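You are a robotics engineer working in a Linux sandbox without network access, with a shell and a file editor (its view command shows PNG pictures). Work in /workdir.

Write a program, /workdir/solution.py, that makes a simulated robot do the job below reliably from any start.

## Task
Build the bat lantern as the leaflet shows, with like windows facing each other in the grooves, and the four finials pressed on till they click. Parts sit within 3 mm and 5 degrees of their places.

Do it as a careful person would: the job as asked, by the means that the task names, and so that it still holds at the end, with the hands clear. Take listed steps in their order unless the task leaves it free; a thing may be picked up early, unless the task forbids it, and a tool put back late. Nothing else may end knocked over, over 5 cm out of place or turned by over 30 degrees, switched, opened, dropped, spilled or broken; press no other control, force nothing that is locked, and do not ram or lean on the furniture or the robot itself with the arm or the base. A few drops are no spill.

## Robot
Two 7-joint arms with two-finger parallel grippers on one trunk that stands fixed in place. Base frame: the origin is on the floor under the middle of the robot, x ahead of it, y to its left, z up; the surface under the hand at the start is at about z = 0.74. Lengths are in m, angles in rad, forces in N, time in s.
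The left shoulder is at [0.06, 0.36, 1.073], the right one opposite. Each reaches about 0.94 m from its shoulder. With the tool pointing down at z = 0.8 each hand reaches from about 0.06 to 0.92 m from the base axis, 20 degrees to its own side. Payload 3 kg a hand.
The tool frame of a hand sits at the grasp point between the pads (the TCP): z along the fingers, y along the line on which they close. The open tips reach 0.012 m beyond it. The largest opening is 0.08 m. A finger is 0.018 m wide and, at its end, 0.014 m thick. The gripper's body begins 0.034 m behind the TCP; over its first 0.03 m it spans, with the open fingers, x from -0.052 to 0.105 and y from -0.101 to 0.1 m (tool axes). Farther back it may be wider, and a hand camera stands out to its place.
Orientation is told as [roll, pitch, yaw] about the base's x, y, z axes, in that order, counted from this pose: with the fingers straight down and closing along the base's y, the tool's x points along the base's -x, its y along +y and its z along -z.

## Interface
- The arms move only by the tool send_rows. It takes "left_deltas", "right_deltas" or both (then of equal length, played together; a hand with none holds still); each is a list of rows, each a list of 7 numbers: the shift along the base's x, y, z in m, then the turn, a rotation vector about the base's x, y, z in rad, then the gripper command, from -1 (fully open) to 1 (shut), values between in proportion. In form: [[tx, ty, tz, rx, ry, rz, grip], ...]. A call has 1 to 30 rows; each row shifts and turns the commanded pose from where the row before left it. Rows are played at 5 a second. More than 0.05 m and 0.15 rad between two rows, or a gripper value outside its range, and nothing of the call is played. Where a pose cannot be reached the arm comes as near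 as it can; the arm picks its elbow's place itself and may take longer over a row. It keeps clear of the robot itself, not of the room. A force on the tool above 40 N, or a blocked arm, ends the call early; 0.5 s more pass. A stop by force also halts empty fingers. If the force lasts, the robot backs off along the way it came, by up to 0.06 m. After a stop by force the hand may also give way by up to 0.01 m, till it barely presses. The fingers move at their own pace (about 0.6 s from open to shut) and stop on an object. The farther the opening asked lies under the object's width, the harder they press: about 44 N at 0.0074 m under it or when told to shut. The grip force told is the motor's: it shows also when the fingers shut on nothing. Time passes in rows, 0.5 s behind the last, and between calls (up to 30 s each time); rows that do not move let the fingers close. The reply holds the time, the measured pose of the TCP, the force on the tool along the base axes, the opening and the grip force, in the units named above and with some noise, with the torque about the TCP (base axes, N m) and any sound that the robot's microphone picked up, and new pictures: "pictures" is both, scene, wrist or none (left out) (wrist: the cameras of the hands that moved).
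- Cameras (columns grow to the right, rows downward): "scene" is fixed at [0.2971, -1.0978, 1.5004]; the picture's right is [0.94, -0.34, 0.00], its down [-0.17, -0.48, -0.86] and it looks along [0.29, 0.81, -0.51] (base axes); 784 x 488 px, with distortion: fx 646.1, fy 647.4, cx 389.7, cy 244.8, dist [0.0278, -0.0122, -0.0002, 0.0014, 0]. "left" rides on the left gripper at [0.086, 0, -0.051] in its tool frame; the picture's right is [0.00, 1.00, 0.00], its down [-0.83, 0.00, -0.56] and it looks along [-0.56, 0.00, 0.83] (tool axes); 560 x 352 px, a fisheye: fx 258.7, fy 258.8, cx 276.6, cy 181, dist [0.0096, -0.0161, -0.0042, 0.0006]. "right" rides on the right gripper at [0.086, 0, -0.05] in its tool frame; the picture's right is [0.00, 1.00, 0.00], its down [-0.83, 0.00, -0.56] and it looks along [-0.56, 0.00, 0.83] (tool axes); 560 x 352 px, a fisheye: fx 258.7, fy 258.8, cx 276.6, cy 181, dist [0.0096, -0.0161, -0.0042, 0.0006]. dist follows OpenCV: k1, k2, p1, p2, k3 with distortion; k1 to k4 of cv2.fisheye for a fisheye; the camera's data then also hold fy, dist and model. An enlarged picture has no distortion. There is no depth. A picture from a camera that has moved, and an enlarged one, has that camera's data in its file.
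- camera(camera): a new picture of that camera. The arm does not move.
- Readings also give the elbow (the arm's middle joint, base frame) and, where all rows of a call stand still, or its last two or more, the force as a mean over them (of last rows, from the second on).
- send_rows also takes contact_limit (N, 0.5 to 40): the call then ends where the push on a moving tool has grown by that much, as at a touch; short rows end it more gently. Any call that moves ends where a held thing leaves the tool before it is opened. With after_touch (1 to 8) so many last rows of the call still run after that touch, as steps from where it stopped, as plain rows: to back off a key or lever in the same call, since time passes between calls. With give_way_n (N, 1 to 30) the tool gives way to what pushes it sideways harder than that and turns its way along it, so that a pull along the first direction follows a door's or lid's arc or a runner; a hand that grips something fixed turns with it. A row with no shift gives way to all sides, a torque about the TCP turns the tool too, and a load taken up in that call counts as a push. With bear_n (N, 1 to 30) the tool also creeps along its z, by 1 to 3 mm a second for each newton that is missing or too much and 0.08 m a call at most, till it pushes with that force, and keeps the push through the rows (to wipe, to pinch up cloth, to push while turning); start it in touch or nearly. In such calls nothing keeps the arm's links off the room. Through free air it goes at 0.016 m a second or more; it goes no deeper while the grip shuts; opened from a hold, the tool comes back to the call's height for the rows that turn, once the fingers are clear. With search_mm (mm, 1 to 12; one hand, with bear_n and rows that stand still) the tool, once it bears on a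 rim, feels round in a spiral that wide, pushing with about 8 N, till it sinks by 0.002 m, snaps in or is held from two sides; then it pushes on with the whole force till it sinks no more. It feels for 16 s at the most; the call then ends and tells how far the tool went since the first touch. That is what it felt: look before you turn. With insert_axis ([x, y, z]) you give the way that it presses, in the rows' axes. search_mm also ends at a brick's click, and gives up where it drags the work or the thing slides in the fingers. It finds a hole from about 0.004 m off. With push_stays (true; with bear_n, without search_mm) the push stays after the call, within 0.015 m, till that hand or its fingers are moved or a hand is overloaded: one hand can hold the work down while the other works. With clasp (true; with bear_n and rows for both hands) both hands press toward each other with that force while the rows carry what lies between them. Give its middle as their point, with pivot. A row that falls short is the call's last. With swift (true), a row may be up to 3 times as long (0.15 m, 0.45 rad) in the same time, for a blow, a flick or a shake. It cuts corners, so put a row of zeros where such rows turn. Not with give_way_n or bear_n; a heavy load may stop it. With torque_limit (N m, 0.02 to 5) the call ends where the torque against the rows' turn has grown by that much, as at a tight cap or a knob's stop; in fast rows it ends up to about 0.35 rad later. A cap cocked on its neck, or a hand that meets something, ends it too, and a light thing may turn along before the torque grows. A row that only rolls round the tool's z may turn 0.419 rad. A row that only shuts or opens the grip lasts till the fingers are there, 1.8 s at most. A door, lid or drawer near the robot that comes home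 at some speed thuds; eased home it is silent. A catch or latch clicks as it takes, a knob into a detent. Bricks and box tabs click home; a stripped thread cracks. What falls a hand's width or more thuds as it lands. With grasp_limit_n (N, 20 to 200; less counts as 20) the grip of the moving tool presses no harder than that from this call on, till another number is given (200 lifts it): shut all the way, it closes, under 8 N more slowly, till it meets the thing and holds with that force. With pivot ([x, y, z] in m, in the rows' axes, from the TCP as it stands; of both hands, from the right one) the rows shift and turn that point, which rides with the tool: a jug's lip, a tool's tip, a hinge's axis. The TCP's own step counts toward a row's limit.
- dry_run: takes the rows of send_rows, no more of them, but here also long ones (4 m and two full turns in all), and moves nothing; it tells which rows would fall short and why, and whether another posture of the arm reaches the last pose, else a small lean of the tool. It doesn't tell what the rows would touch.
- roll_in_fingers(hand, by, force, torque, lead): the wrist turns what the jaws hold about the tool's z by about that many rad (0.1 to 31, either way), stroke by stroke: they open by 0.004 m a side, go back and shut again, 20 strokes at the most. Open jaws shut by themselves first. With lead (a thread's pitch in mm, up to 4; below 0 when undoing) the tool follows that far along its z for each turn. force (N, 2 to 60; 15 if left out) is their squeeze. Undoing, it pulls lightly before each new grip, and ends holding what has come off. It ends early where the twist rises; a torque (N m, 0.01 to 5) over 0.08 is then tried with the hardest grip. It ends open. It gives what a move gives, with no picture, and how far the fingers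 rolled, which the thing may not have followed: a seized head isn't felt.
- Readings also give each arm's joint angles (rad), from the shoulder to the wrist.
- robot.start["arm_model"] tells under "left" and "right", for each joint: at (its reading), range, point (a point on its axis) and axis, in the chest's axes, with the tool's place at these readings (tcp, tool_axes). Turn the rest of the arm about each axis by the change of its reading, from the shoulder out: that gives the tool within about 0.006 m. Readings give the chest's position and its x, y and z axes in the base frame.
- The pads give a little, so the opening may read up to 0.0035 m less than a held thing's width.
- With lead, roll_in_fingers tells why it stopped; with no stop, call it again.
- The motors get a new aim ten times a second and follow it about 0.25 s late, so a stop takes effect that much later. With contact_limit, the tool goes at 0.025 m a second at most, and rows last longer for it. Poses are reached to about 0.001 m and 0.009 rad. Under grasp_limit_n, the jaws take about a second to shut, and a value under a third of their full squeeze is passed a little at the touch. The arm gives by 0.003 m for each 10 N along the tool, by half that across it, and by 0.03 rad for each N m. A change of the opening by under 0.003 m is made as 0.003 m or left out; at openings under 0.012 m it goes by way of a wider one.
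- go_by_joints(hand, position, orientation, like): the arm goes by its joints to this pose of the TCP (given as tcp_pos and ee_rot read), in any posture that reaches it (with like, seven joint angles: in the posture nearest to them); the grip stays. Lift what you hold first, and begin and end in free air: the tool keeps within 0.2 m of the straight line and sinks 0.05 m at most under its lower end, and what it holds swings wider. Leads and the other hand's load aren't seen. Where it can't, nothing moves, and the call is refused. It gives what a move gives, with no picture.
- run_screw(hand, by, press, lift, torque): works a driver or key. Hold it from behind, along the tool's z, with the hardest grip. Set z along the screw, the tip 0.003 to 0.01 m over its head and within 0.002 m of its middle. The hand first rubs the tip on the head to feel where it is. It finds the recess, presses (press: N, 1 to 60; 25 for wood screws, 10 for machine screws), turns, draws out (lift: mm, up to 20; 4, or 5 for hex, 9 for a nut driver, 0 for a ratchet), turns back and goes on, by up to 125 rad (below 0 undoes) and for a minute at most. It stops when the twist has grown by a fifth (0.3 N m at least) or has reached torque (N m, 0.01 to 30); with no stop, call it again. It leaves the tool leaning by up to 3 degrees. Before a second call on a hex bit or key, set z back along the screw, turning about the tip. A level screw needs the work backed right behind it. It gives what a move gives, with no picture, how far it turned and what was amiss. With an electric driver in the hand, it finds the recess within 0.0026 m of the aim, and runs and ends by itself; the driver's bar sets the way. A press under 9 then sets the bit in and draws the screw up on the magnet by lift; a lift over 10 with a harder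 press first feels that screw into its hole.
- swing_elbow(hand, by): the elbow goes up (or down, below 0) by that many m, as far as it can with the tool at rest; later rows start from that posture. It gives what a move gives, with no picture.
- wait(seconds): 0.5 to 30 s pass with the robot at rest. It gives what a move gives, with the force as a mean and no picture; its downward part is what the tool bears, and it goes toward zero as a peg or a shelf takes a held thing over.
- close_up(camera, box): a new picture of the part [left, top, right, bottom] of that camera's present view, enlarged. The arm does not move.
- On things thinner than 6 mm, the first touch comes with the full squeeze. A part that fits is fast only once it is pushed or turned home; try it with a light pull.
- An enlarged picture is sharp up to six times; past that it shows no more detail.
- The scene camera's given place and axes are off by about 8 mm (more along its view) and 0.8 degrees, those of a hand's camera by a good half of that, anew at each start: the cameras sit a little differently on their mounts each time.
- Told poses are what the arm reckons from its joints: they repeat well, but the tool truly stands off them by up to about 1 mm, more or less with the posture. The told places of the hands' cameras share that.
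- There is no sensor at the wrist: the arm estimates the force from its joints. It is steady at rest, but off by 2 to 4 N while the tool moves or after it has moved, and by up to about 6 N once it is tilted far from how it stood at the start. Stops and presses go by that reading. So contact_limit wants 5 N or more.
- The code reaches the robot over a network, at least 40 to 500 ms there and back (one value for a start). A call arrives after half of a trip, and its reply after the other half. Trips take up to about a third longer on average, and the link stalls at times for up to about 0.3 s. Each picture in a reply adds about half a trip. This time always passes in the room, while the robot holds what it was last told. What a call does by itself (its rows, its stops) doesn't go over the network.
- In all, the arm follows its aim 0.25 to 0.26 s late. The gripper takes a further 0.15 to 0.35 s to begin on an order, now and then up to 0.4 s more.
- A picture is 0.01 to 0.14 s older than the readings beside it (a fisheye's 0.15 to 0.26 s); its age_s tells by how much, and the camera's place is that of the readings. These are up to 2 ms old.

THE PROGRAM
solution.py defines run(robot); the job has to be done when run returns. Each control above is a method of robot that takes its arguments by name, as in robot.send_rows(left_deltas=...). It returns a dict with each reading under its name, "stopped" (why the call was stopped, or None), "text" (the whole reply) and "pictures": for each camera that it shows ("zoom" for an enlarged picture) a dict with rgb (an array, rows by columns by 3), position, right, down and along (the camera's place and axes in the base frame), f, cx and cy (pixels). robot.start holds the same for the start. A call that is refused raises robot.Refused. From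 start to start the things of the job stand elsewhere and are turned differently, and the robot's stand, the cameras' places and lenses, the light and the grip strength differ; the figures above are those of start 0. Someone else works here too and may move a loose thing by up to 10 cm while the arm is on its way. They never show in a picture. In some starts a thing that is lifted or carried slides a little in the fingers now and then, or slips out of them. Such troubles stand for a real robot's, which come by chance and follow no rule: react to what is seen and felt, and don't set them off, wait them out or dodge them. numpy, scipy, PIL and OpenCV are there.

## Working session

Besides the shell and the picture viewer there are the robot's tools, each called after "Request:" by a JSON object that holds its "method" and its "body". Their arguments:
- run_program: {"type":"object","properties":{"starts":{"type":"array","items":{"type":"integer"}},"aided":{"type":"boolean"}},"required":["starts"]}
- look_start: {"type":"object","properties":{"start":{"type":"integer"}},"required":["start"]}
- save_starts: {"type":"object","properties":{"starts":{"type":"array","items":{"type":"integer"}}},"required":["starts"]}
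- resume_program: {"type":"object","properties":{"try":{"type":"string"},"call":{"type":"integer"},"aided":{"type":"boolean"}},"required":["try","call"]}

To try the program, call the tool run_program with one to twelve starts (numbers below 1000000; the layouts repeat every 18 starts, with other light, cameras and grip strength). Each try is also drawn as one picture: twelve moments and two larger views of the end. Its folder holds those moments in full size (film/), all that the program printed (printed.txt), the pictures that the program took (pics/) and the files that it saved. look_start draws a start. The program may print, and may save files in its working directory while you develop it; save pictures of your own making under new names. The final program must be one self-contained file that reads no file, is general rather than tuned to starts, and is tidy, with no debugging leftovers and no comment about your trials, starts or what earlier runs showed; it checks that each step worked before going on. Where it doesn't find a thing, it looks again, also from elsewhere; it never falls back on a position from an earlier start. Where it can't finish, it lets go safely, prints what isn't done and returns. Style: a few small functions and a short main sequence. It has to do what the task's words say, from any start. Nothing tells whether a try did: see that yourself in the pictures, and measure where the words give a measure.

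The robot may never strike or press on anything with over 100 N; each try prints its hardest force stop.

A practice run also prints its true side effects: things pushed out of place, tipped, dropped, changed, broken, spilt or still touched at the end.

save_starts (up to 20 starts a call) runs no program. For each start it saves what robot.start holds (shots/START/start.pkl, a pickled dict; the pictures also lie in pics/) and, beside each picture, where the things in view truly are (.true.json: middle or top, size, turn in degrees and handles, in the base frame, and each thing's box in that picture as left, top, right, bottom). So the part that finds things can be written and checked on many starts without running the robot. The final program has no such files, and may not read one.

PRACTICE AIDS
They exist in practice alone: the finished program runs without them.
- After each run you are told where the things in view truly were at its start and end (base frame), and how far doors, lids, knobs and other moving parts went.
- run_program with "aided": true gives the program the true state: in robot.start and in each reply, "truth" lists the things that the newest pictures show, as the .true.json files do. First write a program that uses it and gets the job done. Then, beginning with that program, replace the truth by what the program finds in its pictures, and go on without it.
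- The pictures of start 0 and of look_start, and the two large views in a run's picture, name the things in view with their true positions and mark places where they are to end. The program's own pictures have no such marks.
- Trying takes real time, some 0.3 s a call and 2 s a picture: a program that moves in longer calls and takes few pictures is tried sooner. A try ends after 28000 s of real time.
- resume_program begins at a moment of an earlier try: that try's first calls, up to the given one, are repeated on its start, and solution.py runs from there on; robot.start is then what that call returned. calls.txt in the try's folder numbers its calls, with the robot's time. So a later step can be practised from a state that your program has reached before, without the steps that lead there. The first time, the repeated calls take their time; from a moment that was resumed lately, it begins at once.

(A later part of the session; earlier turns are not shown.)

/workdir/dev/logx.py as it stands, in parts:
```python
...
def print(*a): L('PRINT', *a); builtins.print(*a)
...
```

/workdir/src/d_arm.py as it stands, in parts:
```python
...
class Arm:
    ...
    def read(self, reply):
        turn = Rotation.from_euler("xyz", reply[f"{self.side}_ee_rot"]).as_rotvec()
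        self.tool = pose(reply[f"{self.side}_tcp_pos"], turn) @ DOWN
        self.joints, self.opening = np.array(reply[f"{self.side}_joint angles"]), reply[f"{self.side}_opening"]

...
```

Request:
{"method": "run_program", "body": {"starts": [26,27,28,29,30,31,32,33,35,38], "aided": true}}

```text
start 26: the program ran to its end; ended at 2048 s after 881 calls; force stops 0; side effects: none; picture: runs/038_start26/film.png
truly, at the start (base frame, m): lantern base middle [0.634, 0.028, 0.754], turned -88.0 degrees; pillar candle middle [0.731, 0.085, 0.775], turned 73.0 degrees; grooved post middle [0.615, 0.262, 0.804], turned -88.0 degrees; bat window middle [0.679, -0.121, 0.791], turned -88.0 degrees; grooved post middle [0.618, 0.192, 0.804], turned -88.0 degrees; bat window middle [0.749, -0.118, 0.791], turned -88.0 degrees; grooved post middle [0.69, 0.265, 0.804], turned -88.0 degrees; star window middle [0.683, -0.23, 0.791], turned -88.0 degrees; grooved post middle [0.693, 0.195, 0.804], turned -88.0 degrees; star window middle [0.753, -0.228, 0.791], turned -88.0 degrees; top frame middle [0.58, -0.124, 0.758], turned -88.0 degrees; lantern roof middle [0.529, -0.263, 0.771], turned 163.0 degrees; finial middle [0.772, 0.277, 0.753], turned -28.0 degrees; finial middle [0.648, 0.149, 0.753], turned -3.0 degrees; finial middle [0.531, -0.049, 0.753], turned -26.0 degrees; finial middle [0.537, 0.307, 0.753], turned 51.0 degrees
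truly, at the end (base frame, m): lantern base middle [0.635, 0.033, 0.754], turned -87.0 degrees; pillar candle middle [0.635, 0.032, 0.785], turned 70.0 degrees; grooved post middle [0.597, -0.009, 0.811], turned -87.0 degrees; bat window middle [0.675, 0.035, 0.807], turned -87.0 degrees; grooved post middle [0.677, -0.005, 0.811], turned 3.0 degrees; bat window middle [0.595, 0.031, 0.807], turned -87.0 degrees; grooved post middle [0.593, 0.071, 0.811], turned -87.0 degrees; star window middle [0.632, 0.073, 0.807], turned -177.0 degrees; grooved post middle [0.673, 0.075, 0.811], turned -177.0 degrees; star window middle [0.636, -0.007, 0.807], turned -177.0 degrees; top frame middle [0.634, 0.033, 0.857], turned -87.0 degrees; lantern roof middle [0.528, -0.26, 0.771], turned 163.0 degrees; finial middle [0.597, -0.009, 0.871], turned 160.0 degrees; finial middle [0.593, 0.071, 0.871], turned -17.0 degrees; bat lantern kit board middle [0.754, 0.035, 0.749], turned -88.0 degrees; bat lantern leaflet middle [0.912, 0.041, 0.879], turned -88.0 degrees
the post slipped out of the fingers
the finial has not clicked
there is no way to get at the finial
there is no way to get at the finial
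the finial has not clicked
not found: finial
the finial has moved
the finial is not between the fingers
there is no way to get at the finial
there is no way to get at the finial
there is no way to get at the finial
there is no way to get at the finial
not found: finial
there is no way to get at the finial

    recover(bench)
    ~~~~~~~^^^^^^^
  File "solution.py", line 1498, in recover
    arm.set_opening(arm.opening + SLACK)
    ~~~~~~~~~~~~~~~^^^^^^^^^^^^^^^^^^^^^
  File "solution.py", line 666, in set_opening
    self.play([])
    ~~~~~~~~~^^^^
  File "solution.py", line 1596, in _logged_play
    reply = _play(self, waypoints, stride, rests, **options)
  File "solution.py", line 653, in play
    reply = self.robot.send_rows(**{f"{self.side}_deltas": rows[first:first + 30]}, **options)
  File "solution.py", line 1585, in call
    if time.time() - _T0 > _CAP: raise RuntimeError('real time cap')
                                 ^^^^^^^^^^^^^^^^^^^^^^^^^^^^^^^^^^^
RuntimeError: real time cap

start 27: the program ran to its end; ended at 1312 s after 650 calls; force stops 0; side effects: none; picture: runs/038_start27/film.png
truly, at the start (base frame, m): lantern base middle [0.589, -0.114, 0.754], turned -97.0 degrees; pillar candle middle [0.704, 0.199, 0.775], turned 176.0 degrees; grooved post middle [0.606, 0.121, 0.804], turned -97.0 degrees; bat window middle [0.611, -0.267, 0.791], turned -97.0 degrees; grooved post middle [0.598, 0.051, 0.804], turned -97.0 degrees; bat window middle [0.681, -0.275, 0.791], turned -97.0 degrees; grooved post middle [0.681, 0.112, 0.804], turned -97.0 degrees; star window middle [0.598, -0.376, 0.791], turned -97.0 degrees; grooved post middle [0.673, 0.043, 0.804], turned -97.0 degrees; star window middle [0.668, -0.385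, 0.791], turned -97.0 degrees; top frame middle [0.513, -0.256, 0.758], turned -97.0 degrees; lantern roof middle [0.401, -0.354, 0.769], turned 79.0 degrees; finial middle [0.517, -0.008, 0.753], turned -72.0 degrees; finial middle [0.762, 0.098, 0.753], turned -23.0 degrees; finial middle [0.667, -0.167, 0.753], turned -56.0 degrees; finial middle [0.645, 0.237, 0.753], turned 13.0 degrees
truly, at the end (base frame, m): lantern base middle [0.586, -0.115, 0.754], turned -97.0 degrees; grooved post middle [0.541, -0.149, 0.811], turned -97.0 degrees; grooved post middle [0.621, -0.159, 0.811], turned -97.0 degrees; bat window middle [0.547, -0.11, 0.807], turned -97.0 degrees; grooved post middle [0.551, -0.07, 0.811], turned -97.0 degrees; star window middle [0.591, -0.075, 0.807], turned 173.0 degrees; grooved post middle [0.631, -0.079, 0.811], turned -7.0 degrees; star window middle [0.581, -0.154, 0.807], turned 173.0 degrees; top frame middle [0.586, -0.115, 0.857], turned 173.0 degrees; lantern roof middle [0.585, -0.115, 0.879], turned 83.0 degrees; finial middle [0.621, -0.159, 0.871], turned -45.0 degrees; finial middle [0.541, -0.149, 0.871], turned 76.0 degrees; finial middle [0.631, -0.079, 0.871], turned -84.0 degrees; finial middle [0.551, -0.07, 0.871], turned 164.0 degrees
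the top frame slipped out of the fingers
the finial is not between the fingers
the finial did not stay where it was put
the finial slipped out of the fingers
The lantern is built.

start 28: the program ran to its end; ended at 1309 s after 654 calls; force stops 0; side effects: none; picture: runs/038_start28/film.png
truly, at the start (base frame, m): lantern base middle [0.66, -0.03, 0.754], turned -90.0 degrees; pillar candle middle [0.767, -0.003, 0.775], turned -21.0 degrees; grooved post middle [0.65, 0.205, 0.804], turned -90.0 degrees; bat window middle [0.699, -0.18, 0.791], turned -90.0 degrees; grooved post middle [0.65, 0.135, 0.804], turned -90.0 degrees; bat window middle [0.77, -0.18, 0.791], turned -90.0 degrees; grooved post middle [0.725, 0.205, 0.804], turned -90.0 degrees; star window middle [0.699, -0.29, 0.791], turned -90.0 degrees; grooved post middle [0.725, 0.135, 0.804], turned -90.0 degrees; star window middle [0.77, -0.29, 0.791], turned -90.0 degrees; top frame middle [0.6, -0.18, 0.758], turned -90.0 degrees; lantern roof middle [0.556, -0.307, 0.771], turned 160.0 degrees; finial middle [0.504, 0.181, 0.747], turned 127.0 degrees; finial middle [0.668, 0.081, 0.753], turned 33.0 degrees; finial middle [0.762, 0.188, 0.753], turned -34.0 degrees; finial middle [0.579, -0.077, 0.753], turned 44.0 degrees
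truly, at the end (base frame, m): lantern base middle [0.662, -0.03, 0.754], turned -90.0 degrees; pillar candle middle [0.662, -0.03, 0.785], turned -26.0 degrees; grooved post middle [0.622, -0.071, 0.811], turned -88.0 degrees; grooved post middle [0.703, -0.07, 0.811], turned -89.0 degrees; bat window middle [0.622, -0.031, 0.807], turned -90.0 degrees; grooved post middle [0.622, 0.009, 0.811], turned -90.0 degrees; star window middle [0.662, 0.01, 0.807], turned -179.0 degrees; grooved post middle [0.702, 0.01, 0.811], turned -179.0 degrees; star window middle [0.663, -0.07, 0.807], turned -179.0 degrees; top frame middle [0.662, -0.031, 0.857], turned -90.0 degrees; lantern roof middle [0.662, -0.031, 0.88], turned 90.0 degrees; finial middle [0.622, -0.071, 0.871], turned -109.0 degrees; finial middle [0.703, -0.07, 0.871], turned 8.0 degrees; finial middle [0.622, 0.009, 0.871], turned 16.0 degrees; finial middle [0.702, 0.01, 0.871], turned 75.0 degrees
the finial did not stay where it was put
the finial is not where it was seen
the finial has not clicked
The lantern is built.

start 29: the program ran to its end; ended at 2825 s after 1139 calls; force stops 0; side effects: none; picture: runs/038_start29/film.png
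truly, at the start (base frame, m): lantern base middle [0.731, -0.053, 0.754], turned -93.0 degrees; pillar candle middle [0.611, 0.089, 0.775], turned -84.0 degrees; grooved post middle [0.734, 0.183, 0.804], turned -93.0 degrees; bat window middle [0.762, -0.205, 0.791], turned -93.0 degrees; grooved post middle [0.73, 0.113, 0.804], turned -93.0 degrees; bat window middle [0.832, -0.208, 0.791], turned -93.0 degrees; grooved post middle [0.809, 0.178, 0.804], turned -93.0 degrees; star window middle [0.756, -0.314, 0.791], turned -93.0 degrees; grooved post middle [0.805, 0.109, 0.804], turned -93.0 degrees; star window middle [0.826, -0.318, 0.791], turned -93.0 degrees; top frame middle [0.663, -0.199, 0.758], turned -93.0 degrees; lantern roof middle [0.724, -0.43, 0.77], turned 42.0 degrees; finial middle [0.772, 0.026, 0.753], turned -34.0 degrees; finial middle [0.831, 0.285, 0.753], turned 1.0 degrees; finial middle [0.833, -0.01, 0.753], turned -69.0 degrees; finial middle [0.681, 0.233, 0.753], turned -63.0 degrees
truly, at the end (base frame, m): lantern base middle [0.741, -0.053, 0.754], turned -94.0 degrees; grooved post middle [0.699, -0.09, 0.811], turned -94.0 degrees; bat window middle [0.781, -0.056, 0.807], turned -94.0 degrees; grooved post middle [0.778, -0.095, 0.811], turned -94.0 degrees; bat window middle [0.701, -0.05, 0.807], turned -94.0 degrees; grooved post middle [0.704, -0.01, 0.811], turned -93.0 degrees; star window middle [0.744, -0.013, 0.807], turned 176.0 degrees; grooved post middle [0.784, -0.015, 0.811], turned -94.0 degrees; star window middle [0.738, -0.092, 0.807], turned 176.0 degrees; top frame middle [0.741, -0.053, 0.857], turned -94.0 degrees; lantern roof middle [0.741, -0.052, 0.88], turned -4.0 degrees; finial middle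 [0.778, -0.095, 0.871], turned -107.0 degrees; finial middle [0.698, -0.09, 0.871], turned -108.0 degrees; finial middle [0.784, -0.015, 0.871], turned 82.0 degrees; finial middle [0.704, -0.01, 0.871], turned -176.0 degrees
the finial is not where it was seen
the finial did not stay where it was put
there is no way to get at the finial
there is no way to get at the finial
the finial did not stay where it was put
the finial did not stay where it was put
The lantern is built.

start 30: the program ran to its end; ended at 3136 s after 1544 calls; force stops 5, the hardest at 52 N; side effects: none; picture: runs/038_start30/film.png
truly, at the start (base frame, m): lantern base middle [0.671, -0.012, 0.754], turned -90.0 degrees; pillar candle middle [0.57, 0.145, 0.775], turned -144.0 degrees; grooved post middle [0.659, 0.223, 0.804], turned -90.0 degrees; bat window middle [0.71, -0.162, 0.791], turned -90.0 degrees; grooved post middle [0.66, 0.153, 0.804], turned -90.0 degrees; bat window middle [0.781, -0.162, 0.791], turned -90.0 degrees; grooved post middle [0.734, 0.223, 0.804], turned -90.0 degrees; star window middle [0.711, -0.272, 0.791], turned -90.0 degrees; grooved post middle [0.735, 0.153, 0.804], turned -90.0 degrees; star window middle [0.781, -0.272, 0.791], turned -90.0 degrees; top frame middle [0.611, -0.163, 0.758], turned -90.0 degrees; lantern roof middle [0.617, -0.377, 0.771], turned -139.0 degrees; finial middle [0.77, 0.031, 0.753], turned -56.0 degrees; finial middle [0.64, 0.277, 0.753], turned -42.0 degrees; finial middle [0.801, 0.092, 0.753], turned -41.0 degrees; finial middle [0.731, 0.071, 0.753], turned -53.0 degrees
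truly, at the end (base frame, m): lantern base middle [0.676, -0.021, 0.78], turned -93.0 degrees; pillar candle middle [0.676, -0.018, 0.811], turned -151.0 degrees; grooved post middle [0.633, -0.055, 0.839], turned -93.0 degrees; bat window middle [0.716, -0.019, 0.833], turned -93.0 degrees; grooved post middle [0.714, -0.059, 0.84], turned -93.0 degrees; bat window middle [0.636, -0.015, 0.833], turned -94.0 degrees; grooved post middle [0.639, 0.028, 0.834], turned -93.0 degrees; star window middle [0.679, 0.026, 0.83], turned 177.0 degrees; grooved post middle [0.719, 0.024, 0.834], turned 177.0 degrees; star window middle [0.674, -0.057, 0.836], turned 177.0 degrees; top frame middle [0.678, -0.006, 0.89], turned -93.0 degrees; lantern roof middle [0.636, -0.369, 0.765], turned -166.0 degrees; finial middle [0.475, -0.223, 0.747], turned 86.0 degrees; finial middle [0.511, 0.149, 0.747], turned 40.0 degrees; finial middle [0.653, -0.09, 0.784], turned -145.0 degrees; bat lantern kit board middle [0.786, -0.021, 0.775], turned -89.0 degrees
 is no way to get at the finial
the finial has moved
the finial slipped out of the fingers
the finial has moved
the lantern has moved
the lantern has moved
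the lantern has moved
the left arm did not arrive: stopped in row 17 (left hand): the force on the tool passed its limit at 52 N (the readings are from after the stop); the commanded pose is now the measured one
there is no way to get at the finial
the left arm did not arrive: stopped in row 3 (left hand): the force on the tool passed its limit at 44 N (the readings are from after the stop); the commanded pose is now the measured one
the lantern has moved
the lantern has moved
the lantern has moved
the lantern has moved
the lantern has moved
the right arm did not arrive: stopped in row 18 (right hand): the force on the tool passed its limit at 49 N (the readings are from after the stop); the commanded pose is now the measured one
the right arm did not arrive: stopped in row 7 (right hand): the force on the tool passed its limit at 45 N (the readings are from after the stop); the commanded pose is now the measured one
the lantern has moved
the lantern has moved
the lantern has moved
the fingers met something beside the finial
the finial is not where it was seen
there is no way to get at the finial
the fingers met something beside the finial
the finial is not where it was seen
what was found is not the finial
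the fingers met something beside the finial
the fingers met something beside the finial
the finial is not where it was seen
the fingers met something beside the finial
the fingers met something beside the finial
the finial is not where it was seen
the fingers met something beside the finial
the fingers met something beside the finial
the finial is not where it was seen
the fingers met something beside the finial
ine 1620, in outer
    out = inner(*a, **k)
  File "solution.py", line 1276, in pick
    arm.set_opening(grip.width + SLACK)
    ~~~~~~~~~~~~~~~^^^^^^^^^^^^^^^^^^^^
  File "solution.py", line 666, in set_opening
    self.play([])
    ~~~~~~~~~^^^^
  File "solution.py", line 1596, in _logged_play
    reply = _play(self, waypoints, stride, rests, **options)
  File "solution.py", line 653, in play
    reply = self.robot.send_rows(**{f"{self.side}_deltas": rows[first:first + 30]}, **options)
  File "solution.py", line 1585, in call
    if time.time() - _T0 > _CAP: raise RuntimeError('real time cap')
                                 ^^^^^^^^^^^^^^^^^^^^^^^^^^^^^^^^^^^
RuntimeError: real time cap

start 31: the program ran to its end; ended at 2217 s after 1160 calls; force stops 0; side effects: none; picture: runs/038_start31/film.png
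truly, at the start (base frame, m): lantern base middle [0.708, -0.058, 0.754], turned -90.0 degrees; pillar candle middle [0.822, -0.047, 0.775], turned 131.0 degrees; grooved post middle [0.697, 0.177, 0.804], turned -90.0 degrees; bat window middle [0.748, -0.208, 0.791], turned -90.0 degrees; grooved post middle [0.698, 0.107, 0.804], turned -90.0 degrees; bat window middle [0.819, -0.207, 0.791], turned -90.0 degrees; grooved post middle [0.772, 0.177, 0.804], turned -90.0 degrees; star window middle [0.749, -0.318, 0.791], turned -90.0 degrees; grooved post middle [0.773, 0.107, 0.804], turned -90.0 degrees; star window middle [0.819, -0.317, 0.791], turned -90.0 degrees; top frame middle [0.649, -0.208, 0.758], turned -90.0 degrees; lantern roof middle [0.702, -0.33, 0.771], turned 92.0 degrees; finial middle [0.6, 0.224, 0.753], turned 52.0 degrees; finial middle [0.809, 0.013, 0.753], turned 29.0 degrees; finial middle [0.727, 0.282, 0.753], turned 51.0 degrees; finial middle [0.823, 0.217, 0.753], turned -37.0 degrees
truly, at the end (base frame, m): lantern base middle [0.709, -0.062, 0.754], turned -88.0 degrees; grooved post middle [0.67, -0.103, 0.811], turned 2.0 degrees; bat window middle [0.749, -0.061, 0.807], turned -88.0 degrees; grooved post middle [0.75, -0.101, 0.811], turned -88.0 degrees; bat window middle [0.669, -0.063, 0.807], turned -89.0 degrees; grooved post middle [0.668, -0.023, 0.811], turned -87.0 degrees; star window middle [0.708, -0.022, 0.807], turned -178.0 degrees; grooved post middle [0.748, -0.021, 0.811], turned -88.0 degrees; star window middle [0.71, -0.102, 0.807], turned -178.0 degrees; top frame middle [0.709, -0.062, 0.857], turned -88.0 degrees; lantern roof middle [0.702, -0.33, 0.771], turned 92.0 degrees; finial middle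 [0.668, -0.023, 0.871], turned -66.0 degrees; finial middle [0.737, -0.109, 0.867], turned 117.0 degrees; finial middle [0.67, -0.103, 0.871], turned 99.0 degrees; finial middle [0.748, -0.021, 0.871], turned -40.0 degrees
the post slipped out of the fingers
the finial has not clicked
there is no way to get at the finial
what was found is not the finial
what was found is not the finial
what was found is not the finial
what was found is not the finial
what was found is not the finial
the finial is not between the fingers
the finial is not where it was seen
not found: finial
not found: finial
not found: finial
not found: finial
Not done: finial, roof

start 32: the program ran to its end; ended at 3059 s after 1254 calls; force stops 0; side effects: lantern kit finial2 is still touched; picture: runs/038_start32/film.png
truly, at the start (base frame, m): lantern base middle [0.645, -0.008, 0.754], turned -90.0 degrees; pillar candle middle [0.522, 0.317, 0.775], turned 59.0 degrees; grooved post middle [0.635, 0.227, 0.804], turned -90.0 degrees; bat window middle [0.683, -0.158, 0.791], turned -90.0 degrees; grooved post middle [0.635, 0.157, 0.804], turned -90.0 degrees; bat window middle [0.754, -0.158, 0.791], turned -90.0 degrees; grooved post middle [0.71, 0.227, 0.804], turned -90.0 degrees; star window middle [0.683, -0.268, 0.791], turned -90.0 degrees; grooved post middle [0.71, 0.157, 0.804], turned -90.0 degrees; star window middle [0.754, -0.268, 0.791], turned -90.0 degrees; top frame middle [0.584, -0.158, 0.758], turned -90.0 degrees; lantern roof middle [0.54, -0.285, 0.771], turned -125.0 degrees; finial middle [0.736, 0.191, 0.753], turned 60.0 degrees; finial middle [0.709, 0.088, 0.753], turned 1.0 degrees; finial middle [0.711, 0.322, 0.753], turned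 -23.0 degrees; finial middle [0.64, 0.098, 0.753], turned -38.0 degrees
truly, at the end (base frame, m): lantern base middle [0.645, -0.009, 0.754], turned -90.0 degrees; pillar candle middle [0.645, -0.009, 0.785], turned 49.0 degrees; grooved post middle [0.602, -0.049, 0.811], turned -90.0 degrees; bat window middle [0.735, 0.006, 0.757], turned -86.0 degrees; grooved post middle [0.682, -0.048, 0.811], turned 0.0 degrees; bat window middle [0.602, -0.009, 0.807], turned -89.0 degrees; grooved post middle [0.601, 0.031, 0.812], turned -89.0 degrees; star window middle [0.652, 0.036, 0.801], turned -180.0 degrees; grooved post middle [0.744, 0.057, 0.755], turned 87.0 degrees; star window middle [0.642, -0.049, 0.809], turned -179.0 degrees; top frame middle [0.638, -0.008, 0.86], turned -179.0 degrees; lantern roof middle [0.54, -0.285, 0.771], turned -125.0 degrees; finial middle [0.737, 0.193, 0.753], turned 68.0 degrees; finial middle [0.761, -0.045, 0.753], turned 96.0 degrees; finial middle [0.454, -0.009, 0.783], turned -144.0 degrees; finial middle [0.68, 0.027, 0.868], turned -62.0 degrees
the star window did not stay where it was put
the star window did not stay where it was put
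the star window is not between the fingers
a post has left its socket
the fingers met something beside the post
the fingers met something beside the post
the fingers met something beside the post
the fingers met something beside the post
the fingers met something beside the post
the fingers met something beside the post
the post slipped out of the fingers
the top frame slipped out of the fingers
the top frame slipped out of the fingers
the finial did not stay where it was put
the lantern has moved
the lantern has moved
the lantern has moved
the lantern has moved
the lantern has moved
the lantern has moved
the lantern has moved
the lantern has moved
the lantern has moved
the lantern has moved
the lantern has moved
ide(bench, arm, resting(arm.part.shape, held, spot))
    ~~~~~~~~~^^^^^^^^^^^^^^^^^^^^^^^^^^^^^^^^^^^^^^^^^^^^^^^^^
  File "solution.py", line 1409, in put_aside
    arm.play([raised(tool, 6 * MM)], 0.01)
    ~~~~~~~~^^^^^^^^^^^^^^^^^^^^^^^^^^^^^^
  File "solution.py", line 1596, in _logged_play
    reply = _play(self, waypoints, stride, rests, **options)
  File "solution.py", line 653, in play
    reply = self.robot.send_rows(**{f"{self.side}_deltas": rows[first:first + 30]}, **options)
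  File "solution.py", line 1585, in call
    if time.time() - _T0 > _CAP: raise RuntimeError('real time cap')
                                 ^^^^^^^^^^^^^^^^^^^^^^^^^^^^^^^^^^^
RuntimeError: real time cap

start 33: the program ran to its end; ended at 2168 s after 1144 calls; force stops 0; side effects: none; picture: runs/038_start33/film.png
truly, at the start (base frame, m): lantern base middle [0.712, -0.013, 0.754], turned -89.0 degrees; pillar candle middle [0.743, 0.274, 0.775], turned -67.0 degrees; grooved post middle [0.699, 0.222, 0.804], turned -89.0 degrees; bat window middle [0.753, -0.162, 0.791], turned -89.0 degrees; grooved post middle [0.7, 0.152, 0.804], turned -89.0 degrees; bat window middle [0.824, -0.161, 0.791], turned -89.0 degrees; grooved post middle [0.774, 0.223, 0.804], turned -89.0 degrees; star window middle [0.755, -0.272, 0.791], turned -89.0 degrees; grooved post middle [0.775, 0.153, 0.804], turned -89.0 degrees; star window middle [0.825, -0.271, 0.791], turned -89.0 degrees; top frame middle [0.654, -0.164, 0.758], turned -89.0 degrees; lantern roof middle [0.589, -0.335, 0.771], turned -104.0 degrees; finial middle [0.831, 0.175, 0.753], turned 57.0 degrees; finial middle [0.577, 0.318, 0.753], turned 8.0 degrees; finial middle [0.623, 0.255, 0.753], turned -18.0 degrees; finial middle [0.628, 0.299, 0.753], turned 43.0 degrees
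truly, at the end (base frame, m): lantern base middle [0.714, -0.013, 0.754], turned -89.0 degrees; grooved post middle [0.674, -0.054, 0.811], turned -89.0 degrees; bat window middle [0.753, -0.013, 0.807], turned -89.0 degrees; grooved post middle [0.755, -0.052, 0.811], turned -89.0 degrees; bat window middle [0.673, -0.014, 0.807], turned -89.0 degrees; grooved post middle [0.673, 0.026, 0.811], turned -89.0 degrees; star window middle [0.713, 0.027, 0.807], turned -179.0 degrees; grooved post middle [0.753, 0.028, 0.811], turned -179.0 degrees; star window middle [0.714, -0.053, 0.807], turned -179.0 degrees; top frame middle [0.713, -0.013, 0.857], turned -89.0 degrees; lantern roof middle [0.589, -0.335, 0.771], turned -104.0 degrees; finial middle [0.738, -0.06, 0.867], turned 117.0 degrees; finial middle [0.674, -0.054, 0.871], turned 80.0 degrees; finial middle [0.753, 0.028, 0.871], turned -23.0 degrees; finial middle [0.673, 0.026, 0.871], turned 12.0 degrees
the finial has not clicked
there is no way to get at the finial
what was found is not the finial
what was found is not the finial
there is no way to get at the finial
what was found is not the finial
what was found is not the finial
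what was found is not the finial
what was found is not the finial
not found: finial
not found: finial
not found: finial
not found: finial
Not done: finial, roof

start 35: the program ran to its end; ended at 1260 s after 626 calls; force stops 0; side effects: none; picture: runs/038_start35/film.png
truly, at the start (base frame, m): lantern base middle [0.66, -0.011, 0.754], turned -92.0 degrees; pillar candle middle [0.782, -0.086, 0.775], turned -68.0 degrees; grooved post middle [0.656, 0.224, 0.804], turned -92.0 degrees; bat window middle [0.695, -0.162, 0.791], turned -92.0 degrees; grooved post middle [0.655, 0.154, 0.804], turned -92.0 degrees; bat window middle [0.765, -0.164, 0.791], turned -92.0 degrees; grooved post middle [0.731, 0.222, 0.804], turned -92.0 degrees; star window middle [0.692, -0.272, 0.791], turned -92.0 degrees; grooved post middle [0.73, 0.152, 0.804], turned -92.0 degrees; star window middle [0.762, -0.274, 0.791], turned -92.0 degrees; top frame middle [0.596, -0.16, 0.758], turned -92.0 degrees; lantern roof middle [0.523, -0.342, 0.771], turned 142.0 degrees; finial middle [0.686, 0.144, 0.753], turned -15.0 degrees; finial middle [0.515, 0.204, 0.747], turned 97.0 degrees; finial middle [0.791, 0.047, 0.753], turned -84.0 degrees; finial middle [0.567, 0.036, 0.753], turned 45.0 degrees
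truly, at the end (base frame, m): lantern base middle [0.658, -0.011, 0.754], turned -92.0 degrees; grooved post middle [0.616, -0.049, 0.811], turned -92.0 degrees; grooved post middle [0.697, -0.052, 0.811], turned -93.0 degrees; bat window middle [0.618, -0.009, 0.807], turned -93.0 degrees; grooved post middle [0.62, 0.031, 0.811], turned -92.0 degrees; star window middle [0.66, 0.03, 0.807], turned 178.0 degrees; grooved post middle [0.7, 0.028, 0.811], turned 177.0 degrees; star window middle [0.656, -0.05, 0.807], turned 177.0 degrees; top frame middle [0.658, -0.011, 0.857], turned -92.0 degrees; lantern roof middle [0.658, -0.01, 0.88], turned 88.0 degrees; finial middle [0.7, 0.028, 0.871], turned -83.0 degrees; finial middle [0.62, 0.031, 0.871], turned 74.0 degrees; finial middle [0.616, -0.049, 0.871], turned 4.0 degrees; finial middle [0.697, -0.052, 0.871], turned -72.0 degrees
the post slipped out of the fingers
the top frame slipped out of the fingers
the finial is not between the fingers
The lantern is built.

start 38: the program ran to its end; ended at 2085 s after 911 calls; force stops 0; side effects: none; picture: runs/038_start38/film.png
truly, at the start (base frame, m): lantern base middle [0.657, -0.065, 0.754], turned -97.0 degrees; pillar candle middle [0.563, 0.003, 0.775], turned 70.0 degrees; grooved post middle [0.678, 0.169, 0.804], turned -97.0 degrees; bat window middle [0.676, -0.219, 0.791], turned -97.0 degrees; grooved post middle [0.669, 0.1, 0.804], turned -97.0 degrees; bat window middle [0.746, -0.228, 0.791], turned -97.0 degrees; grooved post middle [0.752, 0.159, 0.804], turned -97.0 degrees; star window middle [0.662, -0.328, 0.791], turned -97.0 degrees; grooved post middle [0.743, 0.09, 0.804], turned -97.0 degrees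; star window middle [0.732, -0.337, 0.791], turned -97.0 degrees; top frame middle [0.578, -0.206, 0.758], turned -97.0 degrees; lantern roof middle [0.71, -0.44, 0.771], turned 115.0 degrees; finial middle [0.704, 0.056, 0.753], turned 22.0 degrees; finial middle [0.663, 0.018, 0.753], turned -44.0 degrees; finial middle [0.776, 0.022, 0.753], turned 34.0 degrees; finial middle [0.754, -0.156, 0.753], turned 41.0 degrees
truly, at the end (base frame, m): lantern base middle [0.657, -0.066, 0.754], turned -98.0 degrees; pillar candle middle [0.658, -0.066, 0.785], turned 62.0 degrees; grooved post middle [0.612, -0.1, 0.811], turned -98.0 degrees; bat window middle [0.697, -0.072, 0.807], turned -99.0 degrees; grooved post middle [0.691, -0.112, 0.811], turned -98.0 degrees; bat window middle [0.618, -0.06, 0.807], turned -99.0 degrees; grooved post middle [0.624, -0.021, 0.811], turned 172.0 degrees; star window middle [0.663, -0.027, 0.807], turned 171.0 degrees; grooved post middle [0.703, -0.032, 0.811], turned 172.0 degrees; star window middle [0.652, -0.106, 0.807], turned 171.0 degrees; top frame middle [0.658, -0.066, 0.857], turned -98.0 degrees; lantern roof middle [0.71, -0.441, 0.771], turned 114.0 degrees; finial middle [0.741, -0.114, 0.753], turned 58.0 degrees; finial middle [0.624, -0.021, 0.871], turned 66.0 degrees; finial middle [0.612, -0.099, 0.871], turned 98.0 degrees; finial middle [0.703, -0.032, 0.871], turned -58.0 degrees
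the post slipped out of the fingers
the post slipped out of the fingers
the finial is not where it was seen
the finial did not stay where it was put
the finial has not clicked
the finial has not clicked
there is no way to get at the finial
there is no way to get at the finial
there is no way to get at the finial
there is no way to get at the finial
there is no way to get at the finial
there is no way to get at the finial
there is no way to get at the finial
there is no way to get at the finial
there is no way to get at the finial

    recover(bench)
    ~~~~~~~^^^^^^^
  File "solution.py", line 1498, in recover
    arm.set_opening(arm.opening + SLACK)
    ~~~~~~~~~~~~~~~^^^^^^^^^^^^^^^^^^^^^
  File "solution.py", line 666, in set_opening
    self.play([])
    ~~~~~~~~~^^^^
  File "solution.py", line 1596, in _logged_play
    reply = _play(self, waypoints, stride, rests, **options)
  File "solution.py", line 653, in play
    reply = self.robot.send_rows(**{f"{self.side}_deltas": rows[first:first + 30]}, **options)
  File "solution.py", line 1585, in call
    if time.time() - _T0 > _CAP: raise RuntimeError('real time cap')
                                 ^^^^^^^^^^^^^^^^^^^^^^^^^^^^^^^^^^^
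RuntimeError: real time cap
```

```bash
cd /workdir; for s in 26 27 28 29 30 31 33 35 38; do echo "##### $s"; python3 - $s <<'E'
import sys,re
L=[l for l in open(f'/workdir/runs/038_start{sys.argv[1]}/log.txt').read().split('\n') if 'SHORT' not in l]
for i,l in enumerate(L):
    if 'HARNESS miss' in l:
        print(l.strip())
        for k in L[i+2:i+16]:
            if '=====' in k or 'HARNESS' in k: break
            if 'LANTERN' in k: continue
            k=re.sub(r"\s+"," ",k).replace("'insert_axis': [0, 0, -1]","").replace('stopped in row','st')
            print('    ',k[:175])
            if 'push_in False' in k: break
E
done
```

```text
##### 26
702.4 HARNESS miss [4.2, 3.2, 0.0]
      718.7 TEXT ['the right tool went since the first touch: [0.0016, 0.0016, -0.0048]']
      718.7 play r {'bear_n': 10, , 'search_mm': 3} err z 878.1 F [-0.5, 0.8, 1.1] w 0.0137 st 8 (right hand): it sank and bears again, or i
      720.9 play r {'contact_limit': 7} err [0.1, 0.5, 10.07] [0.0, 0.0, 0.0] z 878.0 F [-0.2, -0.1, 0.3] w 0.0137 st 6 touchan
      723.4 play r {'bear_n': 24, } err z 872.1 F [-0.1, -1.3, 24.3] w 0.0137 
      725.9 play r {'bear_n': 30, } err z 872.1 F [0.2, -2.5, 30.4] w 0.0137 
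      725.9 -> push_in True off [5.29, 3.85, -2.27] [0.31, -0.31, 0.07]
      728.1 TEXT ['heard: thud']
      730.2 play r {} err [-3.6, -1.1, -18.9] [-0.43, 0.13, -0.0] z 903.6 F [-1.1, -0.2, -0.1] w 0.0236 
      730.2 nof#150 FINIAL sh 0.57 (0.80/37 0.60/47) moved [-0.48, -2.93, -14.61] [-5.1, -7.17, -1.3] at [680.6, -8.3, 844.9] rpy[-5.4, -6.9, 2.3] TRUTH d[-20.7, -9.3, 96.8] yaw -2
      730.2 PRINT the finial has not clicked
1125.3 HARNESS miss [-3.7, -0.7, 0.0]
     1153.7 TEXT ['the right tool went since the first touch: [0.0021, 0.0005, -0.0012]']
     1153.7 play r {'bear_n': 10, , 'search_mm': 3} err z 881.5 F [0.7, -0.3, 8.2] w 0.0141 
     1155.7 play r {'contact_limit': 7} err [-0.5, -0.4, 9.28] [0.03, 0.16, 0.06] z 876.8 F [-0.5, 0.0, 2.0] w 0.0141 st 5 touchan
     1158.2 play r {'bear_n': 24, } err z 873.0 F [-3.7, -1.5, 21.1] w 0.0141 
     1160.7 play r {'bear_n': 30, } err z 873.0 F [-3.9, -2.7, 30.0] w 0.0137 
     1160.7 -> push_in True off [4.01, 1.61, -0.97] [-0.01, -0.75, -0.22]
     1165.0 play r {} err [-3.0, -0.5, -19.2] [-0.28, 0.64, 0.01] z 904.2 F [1.4, 1.2, 0.0] w 0.0239 
     1165.0 nof#204 FINIAL sh 0.61 (0.63/116 0.62/104) moved [-2.7, 0.65, -4.15] [-1.04, 4.75, 1.3] at [665.4, 74.2, 855.6] rpy[-0.7, 4.8, 4.2] TRUTH d[37.3, 12.4, 97.6] yaw 84.0 t
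     1165.0 PRINT the finial has not clicked
##### 27
806.9 HARNESS miss [5.6, -0.8, 0.0]
      832.2 TEXT ['the right tool went since the first touch: [-0.0006, -0.0029, -0.0001]']
      832.2 play r {'bear_n': 10, , 'search_mm': 3} err z 883.2 F [0.9, 1.9, 7.8] w 0.0135 
      833.8 play r {'contact_limit': 7} err [0.6, 0.1, 15.37] [-0.26, 0.33, 0.97] z 883.2 F [0.7, 0.7, 1.5] w 0.0135 st 5 touchan
      833.8 -> push_in False off [1.16, -2.27, 8.91] [0.33, 0.04, 0.1]
997.5 HARNESS miss [4.0, -4.7, 0.0]
     1024.7 TEXT ['the right tool went since the first touch: [0.0, -0.0022, 0.0]']
     1024.7 play r {'bear_n': 10, , 'search_mm': 3} err z 882.1 F [0.1, 0.5, 8.2] w 0.0136 
     1026.5 play r {'contact_limit': 7} err [-0.2, -0.3, 14.51] [0.17, -0.12, 1.09] z 882.0 F [0.5, 1.0, 2.0] w 0.0136 st 5 touchan
     1026.5 -> push_in False off [1.05, -2.06, 8.06] [0.51, -0.47, -0.07]
##### 28
667.8 HARNESS miss [3.0, 0.9, 0.0]
      681.0 TEXT ['heard: snap']
      681.0 play r {'bear_n': 24, } err z 872.6 F [-3.2, -1.3, 23.8] w 0.0137 
      681.0 -> push_in True off [2.38, 1.5, -1.71] [0.43, -0.94, -0.07]
      684.8 play r {} err [-2.0, -2.0, -15.4] [-0.54, 0.81, -0.0] z 907.5 F [0.6, 0.8, 0.1] w 0.0238 
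      684.8 nof#163 FINIAL sh 0.90 (0.82/182 0.98/168) moved [-2.66, -1.44, 0.34] [-1.03, -0.23, -0.56] at [701.3, -70.8, 860.3] rpy[-1.0, -0.2, -0.2] TRUTH d[-0.7, -1.6, 0.3] yaw 
      684.8 -> advance SEATED
      684.8 -> plan_for finial w15 right 56/45>90/-29 aside cost 13.4 goal [470.0, -114.0, 742.0]
919.2 HARNESS miss [-6.6, 2.4, 0.0]
      947.6 TEXT ['the left tool went since the first touch: [-0.0004, -0.0021, -0.0007]']
      947.6 play l {'bear_n': 10, , 'search_mm': 3} err z 881.3 F [-1.0, 0.0, 7.9] w 0.0143 
      949.9 play l {'contact_limit': 7} err [0.2, -0.3, 13.75] [0.06, -0.23, 0.92] z 880.9 F [-1.3, -0.2, 2.5] w 0.0143 st 8 touchan
      949.9 -> push_in False off [0.59, -2.56, 7.3] [0.14, -0.53, -0.3]
##### 29
808.2 HARNESS miss [-5.8, -4.3, 0.0]
      836.9 TEXT ['the right tool went since the first touch: [-0.0009, 0.0025, -0.0022]']
      836.9 play r {'bear_n': 10, , 'search_mm': 3} err z 881.6 F [0.8, -1.4, 7.9] w 0.0137 
      839.9 play r {'contact_limit': 7} err [0.4, -0.3, 12.07] [-0.0, 0.0, 0.46] z 880.0 F [-0.7, -0.6, 1.0] w 0.0137 st 10 toucha
      842.4 play r {'bear_n': 24, } err z 874.9 F [-3.7, -2.6, 23.3] w 0.0137 
      845.0 play r {'bear_n': 30, } err z 874.7 F [-4.4, -3.3, 29.3] w 0.0137 
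      845.0 -> push_in True off [2.03, 3.81, 0.33] [0.55, -1.23, -0.13]
      849.6 TEXT ['heard: thud']
      849.6 play r {} err [-3.5, -0.5, -20.2] [-0.45, 1.0, -0.01] z 904.9 F [0.1, -1.9, -2.6] w 0.0238 
      849.6 nof#161 FINIAL sh 0.52 (0.71/120 0.29/102) moved [-4.21, 0.08, -6.3] [-11.78, 0.31, 0.91] at [759.3, -101.6, 853.5] rpy[-11.8, -0.2, -2.1] TRUTH d[13.3, 31.6, 111.2] ya
      849.6 PRINT the finial did not stay where it was put
1904.8 HARNESS miss [-7.1, -3.6, 0.0]
     1922.7 TEXT ['the right tool went since the first touch: [0.0017, -0.0032, -0.0051]']
     1922.7 play r {'bear_n': 10, , 'search_mm': 3} err z 877.6 F [-1.2, -1.1, 0.8] w 0.0139 st 8 (right hand): it sank and bears again, or i
     1924.7 play r {'contact_limit': 7} err [0.5, 0.0, 10.79] [0.12, -0.26, -0.0] z 877.7 F [-0.9, -0.9, 1.0] w 0.0139 st 5 touchan
     1927.3 play r {'bear_n': 24, } err z 872.7 F [-3.0, -2.2, 21.6] w 0.0137 
     1929.8 play r {'bear_n': 30, } err z 872.3 F [-5.4, -2.4, 29.6] w 0.0137 
     1929.8 -> push_in True off [5.4, -0.74, -1.05] [0.52, -1.19, -0.05]
     1932.4 TEXT ['heard: thud']
     1934.5 play r {} err [-3.6, -2.6, -19.4] [-0.37, 1.03, 0.0] z 904.4 F [1.7, 0.3, -3.5] w 0.0238 
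     1934.5 nof#358 FINIAL sh 0.41 (0.48/174 0.30/116) moved [0.01, -1.47, -4.65] [-1.79, 1.28, 0.21] at [689.7, -97.3, 854.8] rpy[-1.9, 1.2, -4.1] TRUTH d[22.0, 3.1, 112.8] yaw -1
     1934.5 PRINT the finial did not stay where it was put
##### 30
678.0 HARNESS miss [2.6, -1.9, 0.0]
      703.7 TEXT ['the right tool went since the first touch: [-0.0004, -0.002, -0.0001]']
      703.7 play r {'bear_n': 10, , 'search_mm': 3} err z 882.7 F [-2.0, 0.4, 7.0] w 0.0136 
      705.5 play r {'contact_limit': 7} err [0.3, -0.7, 14.49] [-0.04, 0.31, 1.03] z 882.6 F [-2.3, -0.4, 0.4] w 0.0136 st 6 touchan
      705.5 -> push_in False off [1.36, -2.38, 8.03] [0.39, -0.13, 0.15]
1093.0 HARNESS miss [3.7, 0.6, 0.0]
     1118.3 TEXT ['the left tool went since the first touch: [-0.0027, 0.0007, -0.0014]']
     1118.3 play l {'bear_n': 10, , 'search_mm': 3} err z 881.6 F [1.0, 1.6, 9.5] w 0.0136 
     1121.2 play l {'contact_limit': 7} err [-0.7, -0.6, 6.94] [0.38, -0.37, -0.53] z 874.0 F [1.5, 1.3, 1.8] w 0.014 st 12 toucha
     1123.4 play l {'bear_n': 24, } err z 872.5 F [3.8, -0.8, 23.4] w 0.014 
     1125.6 play l {'bear_n': 30, } err z 872.2 F [3.7, -0.2, 30.2] w 0.014 
     1125.6 -> push_in True off [1.89, -2.68, -1.33] [-0.5, -0.87, -0.2]
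     1129.4 play l {} err [-5.4, 2.6, -20.3] [0.69, 0.78, -0.0] z 902.5 F [1.7, 1.8, -0.8] w 0.0238 
     1129.4 nof#222 FINIAL sh 0.66 (0.72/163 0.55/92) moved [3.14, -2.29, 0.56] [-0.67, 2.96, 0.83] at [640.3, -54.0, 860.7] rpy[-0.7, 2.9, -1.1] TRUTH d[-6.1, 3.1, 4.7] yaw 57.0 t
     1129.4 PRINT the finial has not clicked
##### 31
734.2 HARNESS miss [-5.0, -1.7, 0.0]
      759.3 TEXT ['the right tool went since the first touch: [-0.0001, -0.0024, 0.0]']
      759.3 play r {'bear_n': 10, , 'search_mm': 3} err z 882.2 F [-1.9, 0.3, 6.0] w 0.014 
      762.3 play r {'contact_limit': 7} err [-0.1, -0.3, 8.41] [0.22, -0.6, 0.86] z 875.0 F [-1.0, -1.2, 0.8] w 0.0138 st 12 toucha
      764.4 play r {'bear_n': 24, } err z 873.2 F [-4.1, -2.6, 24.0] w 0.0138 
      766.6 play r {'bear_n': 30, } err z 872.7 F [-4.1, -2.9, 30.0] w 0.0138 
      766.6 -> push_in True off [2.52, -2.15, -0.32] [0.59, -0.95, -0.2]
      770.5 play r {} err [-3.7, -0.7, -20.0] [-0.64, 0.62, 0.06] z 902.9 F [-0.7, -0.5, -1.3] w 0.0237 
      770.5 nof#193 FINIAL sh 0.72 (0.77/119 0.57/81) moved [2.83, -2.1, -5.81] [-1.67, -5.09, 0.58] at [747.6, -105.4, 853.7] rpy[-1.8, -5.0, 2.2] TRUTH d[8.6, 3.9, -2.4] yaw 117.
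      770.5 PRINT the finial has not clicked
1037.5 HARNESS miss [-4.2, -1.5, 0.0]
     1064.0 TEXT ['the right tool went since the first touch: [-0.0007, -0.0021, -0.0003]']
     1064.0 play r {'bear_n': 10, , 'search_mm': 3} err z 882.2 F [0.0, 1.3, 5.8] w 0.0138 
     1065.9 play r {'contact_limit': 7} err [0.4, -1.0, 14.92] [0.3, 0.05, 0.51] z 881.5 F [-0.7, 0.5, -0.8] w 0.0138 st 6 touchan
     1065.9 -> push_in False off [0.9, -2.49, 8.47] [0.44, -0.59, -0.17]
##### 33
593.1 HARNESS miss [-4.1, -2.1, 0.0]
      619.8 TEXT ['the right tool went since the first touch: [0.0018, -0.0011, -0.0011]']
      619.8 play r {'bear_n': 10, , 'search_mm': 3} err z 881.5 F [-1.9, -0.4, 5.6] w 0.0136 
      621.5 play r {'contact_limit': 7} err [-0.1, -0.2, 13.36] [0.0, -0.0, 0.97] z 880.8 F [-1.0, -0.1, 0.7] w 0.0136 st 6 touchan
      623.7 play r {'bear_n': 24, } err z 872.8 F [-5.4, -2.4, 23.8] w 0.0136 
      625.9 play r {'bear_n': 30, } err z 872.9 F [-5.8, -2.1, 29.8] w 0.0136 
      625.9 -> push_in True off [4.0, -0.94, -0.97] [0.65, -0.34, 0.51]
      629.8 play r {} err [-3.2, -0.8, -20.3] [-0.61, 0.23, -0.0] z 902.7 F [0.0, -0.4, -0.7] w 0.0236 
      629.8 nof#150 FINIAL sh 0.71 (0.84/124 0.59/95) moved [-2.09, -1.25, -6.03] [-1.92, -4.04, -1.38] at [745.8, -56.7, 853.8] rpy[-1.9, -4.0, -0.5] TRUTH d[8.1, 4.6, -2.2] yaw 1
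      629.8 PRINT the finial has not clicked
904.7 HARNESS miss [-5.2, -0.6, 0.0]
      930.7 TEXT ['the left tool went since the first touch: [-0.0001, -0.0026, 0.0001]']
      930.7 play l {'bear_n': 10, , 'search_mm': 3} err z 882.0 F [1.5, 1.4, 6.4] w 0.0139 
      932.6 play l {'contact_limit': 7} err [-0.1, 0.1, 15.49] [0.1, 0.06, 0.57] z 882.0 F [0.6, -0.1, -1.3] w 0.0139 st 6 touchan
      932.6 -> push_in False off [0.92, -3.06, 9.04] [-0.01, -0.34, -0.05]
##### 35
645.8 HARNESS miss [-4.2, 1.1, 0.0]
      674.8 TEXT ['the left tool went since the first touch: [-0.0001, -0.0023, 0.0]']
      674.8 play l {'bear_n': 10, , 'search_mm': 3} err z 881.5 F [1.1, -0.1, 8.3] w 0.0139 
      676.7 play l {'contact_limit': 7} err [-0.7, -0.5, 14.53] [-0.06, -0.1, 0.92] z 881.6 F [1.3, -0.7, -0.1] w 0.0139 st 6 touchan
      676.7 -> push_in False off [-0.05, -3.74, 8.08] [-0.15, -0.42, -0.15]
914.9 HARNESS miss [-6.5, 2.0, 0.0]
      940.6 TEXT ['the right tool went since the first touch: [0.0001, -0.0026, 0.0]']
      940.6 play r {'bear_n': 10, , 'search_mm': 3} err z 884.4 F [0.4, -0.1, 7.7] w 0.0135 
      942.5 play r {'contact_limit': 7} err [0.3, -0.5, 16.06] [-0.15, 0.05, 0.96] z 884.1 F [-0.4, -0.1, 0.8] w 0.0135 st 6 touchan
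      942.5 -> push_in False off [1.07, -2.9, 9.6] [0.21, -0.39, -0.14]
##### 38
927.9 HARNESS miss [7.4, -0.9, 0.0]
      942.0 play r {'bear_n': 24, } err z 872.0 F [0.2, -0.2, 24.5] w 0.0139 
      944.3 play r {'bear_n': 30, } err z 871.9 F [-1.2, -2.3, 29.8] w 0.0139 
      944.3 -> push_in True off [4.19, 2.12, -0.62] [0.76, -0.46, 0.08]
      948.3 play r {} err [-3.5, -1.5, -17.9] [-0.67, 0.29, 0.0] z 904.4 F [-2.2, -1.2, -1.6] w 0.0239 
      948.3 nof#225 FINIAL sh 0.33 (0.44/155 0.21/136) moved [-0.02, -1.99, 0.61] [-0.34, 1.18, 0.34] at [697.7, -113.5, 860.3] rpy[-0.5, 1.1, -8.0] TRUTH d[-51.0, -8.4, 118.3] yaw
      948.3 PRINT the finial did not stay where it was put
1196.6 HARNESS miss [-2.0, -3.2, 0.0]
     1226.7 TEXT ['the left tool went since the first touch: [-0.0002, -0.0027, -0.0002]']
     1226.7 play l {'bear_n': 10, , 'search_mm': 3} err z 882.3 F [-0.3, 2.9, 7.1] w 0.0139 
     1229.0 play l {'contact_limit': 7} err [0.4, -0.4, 14.27] [-0.02, 0.16, 0.8] z 881.5 F [-0.1, 0.9, 0.4] w 0.0139 st 8 touchan
     1229.0 -> push_in False off [0.66, -3.52, 7.82] [-0.06, -0.39, -0.14]
```

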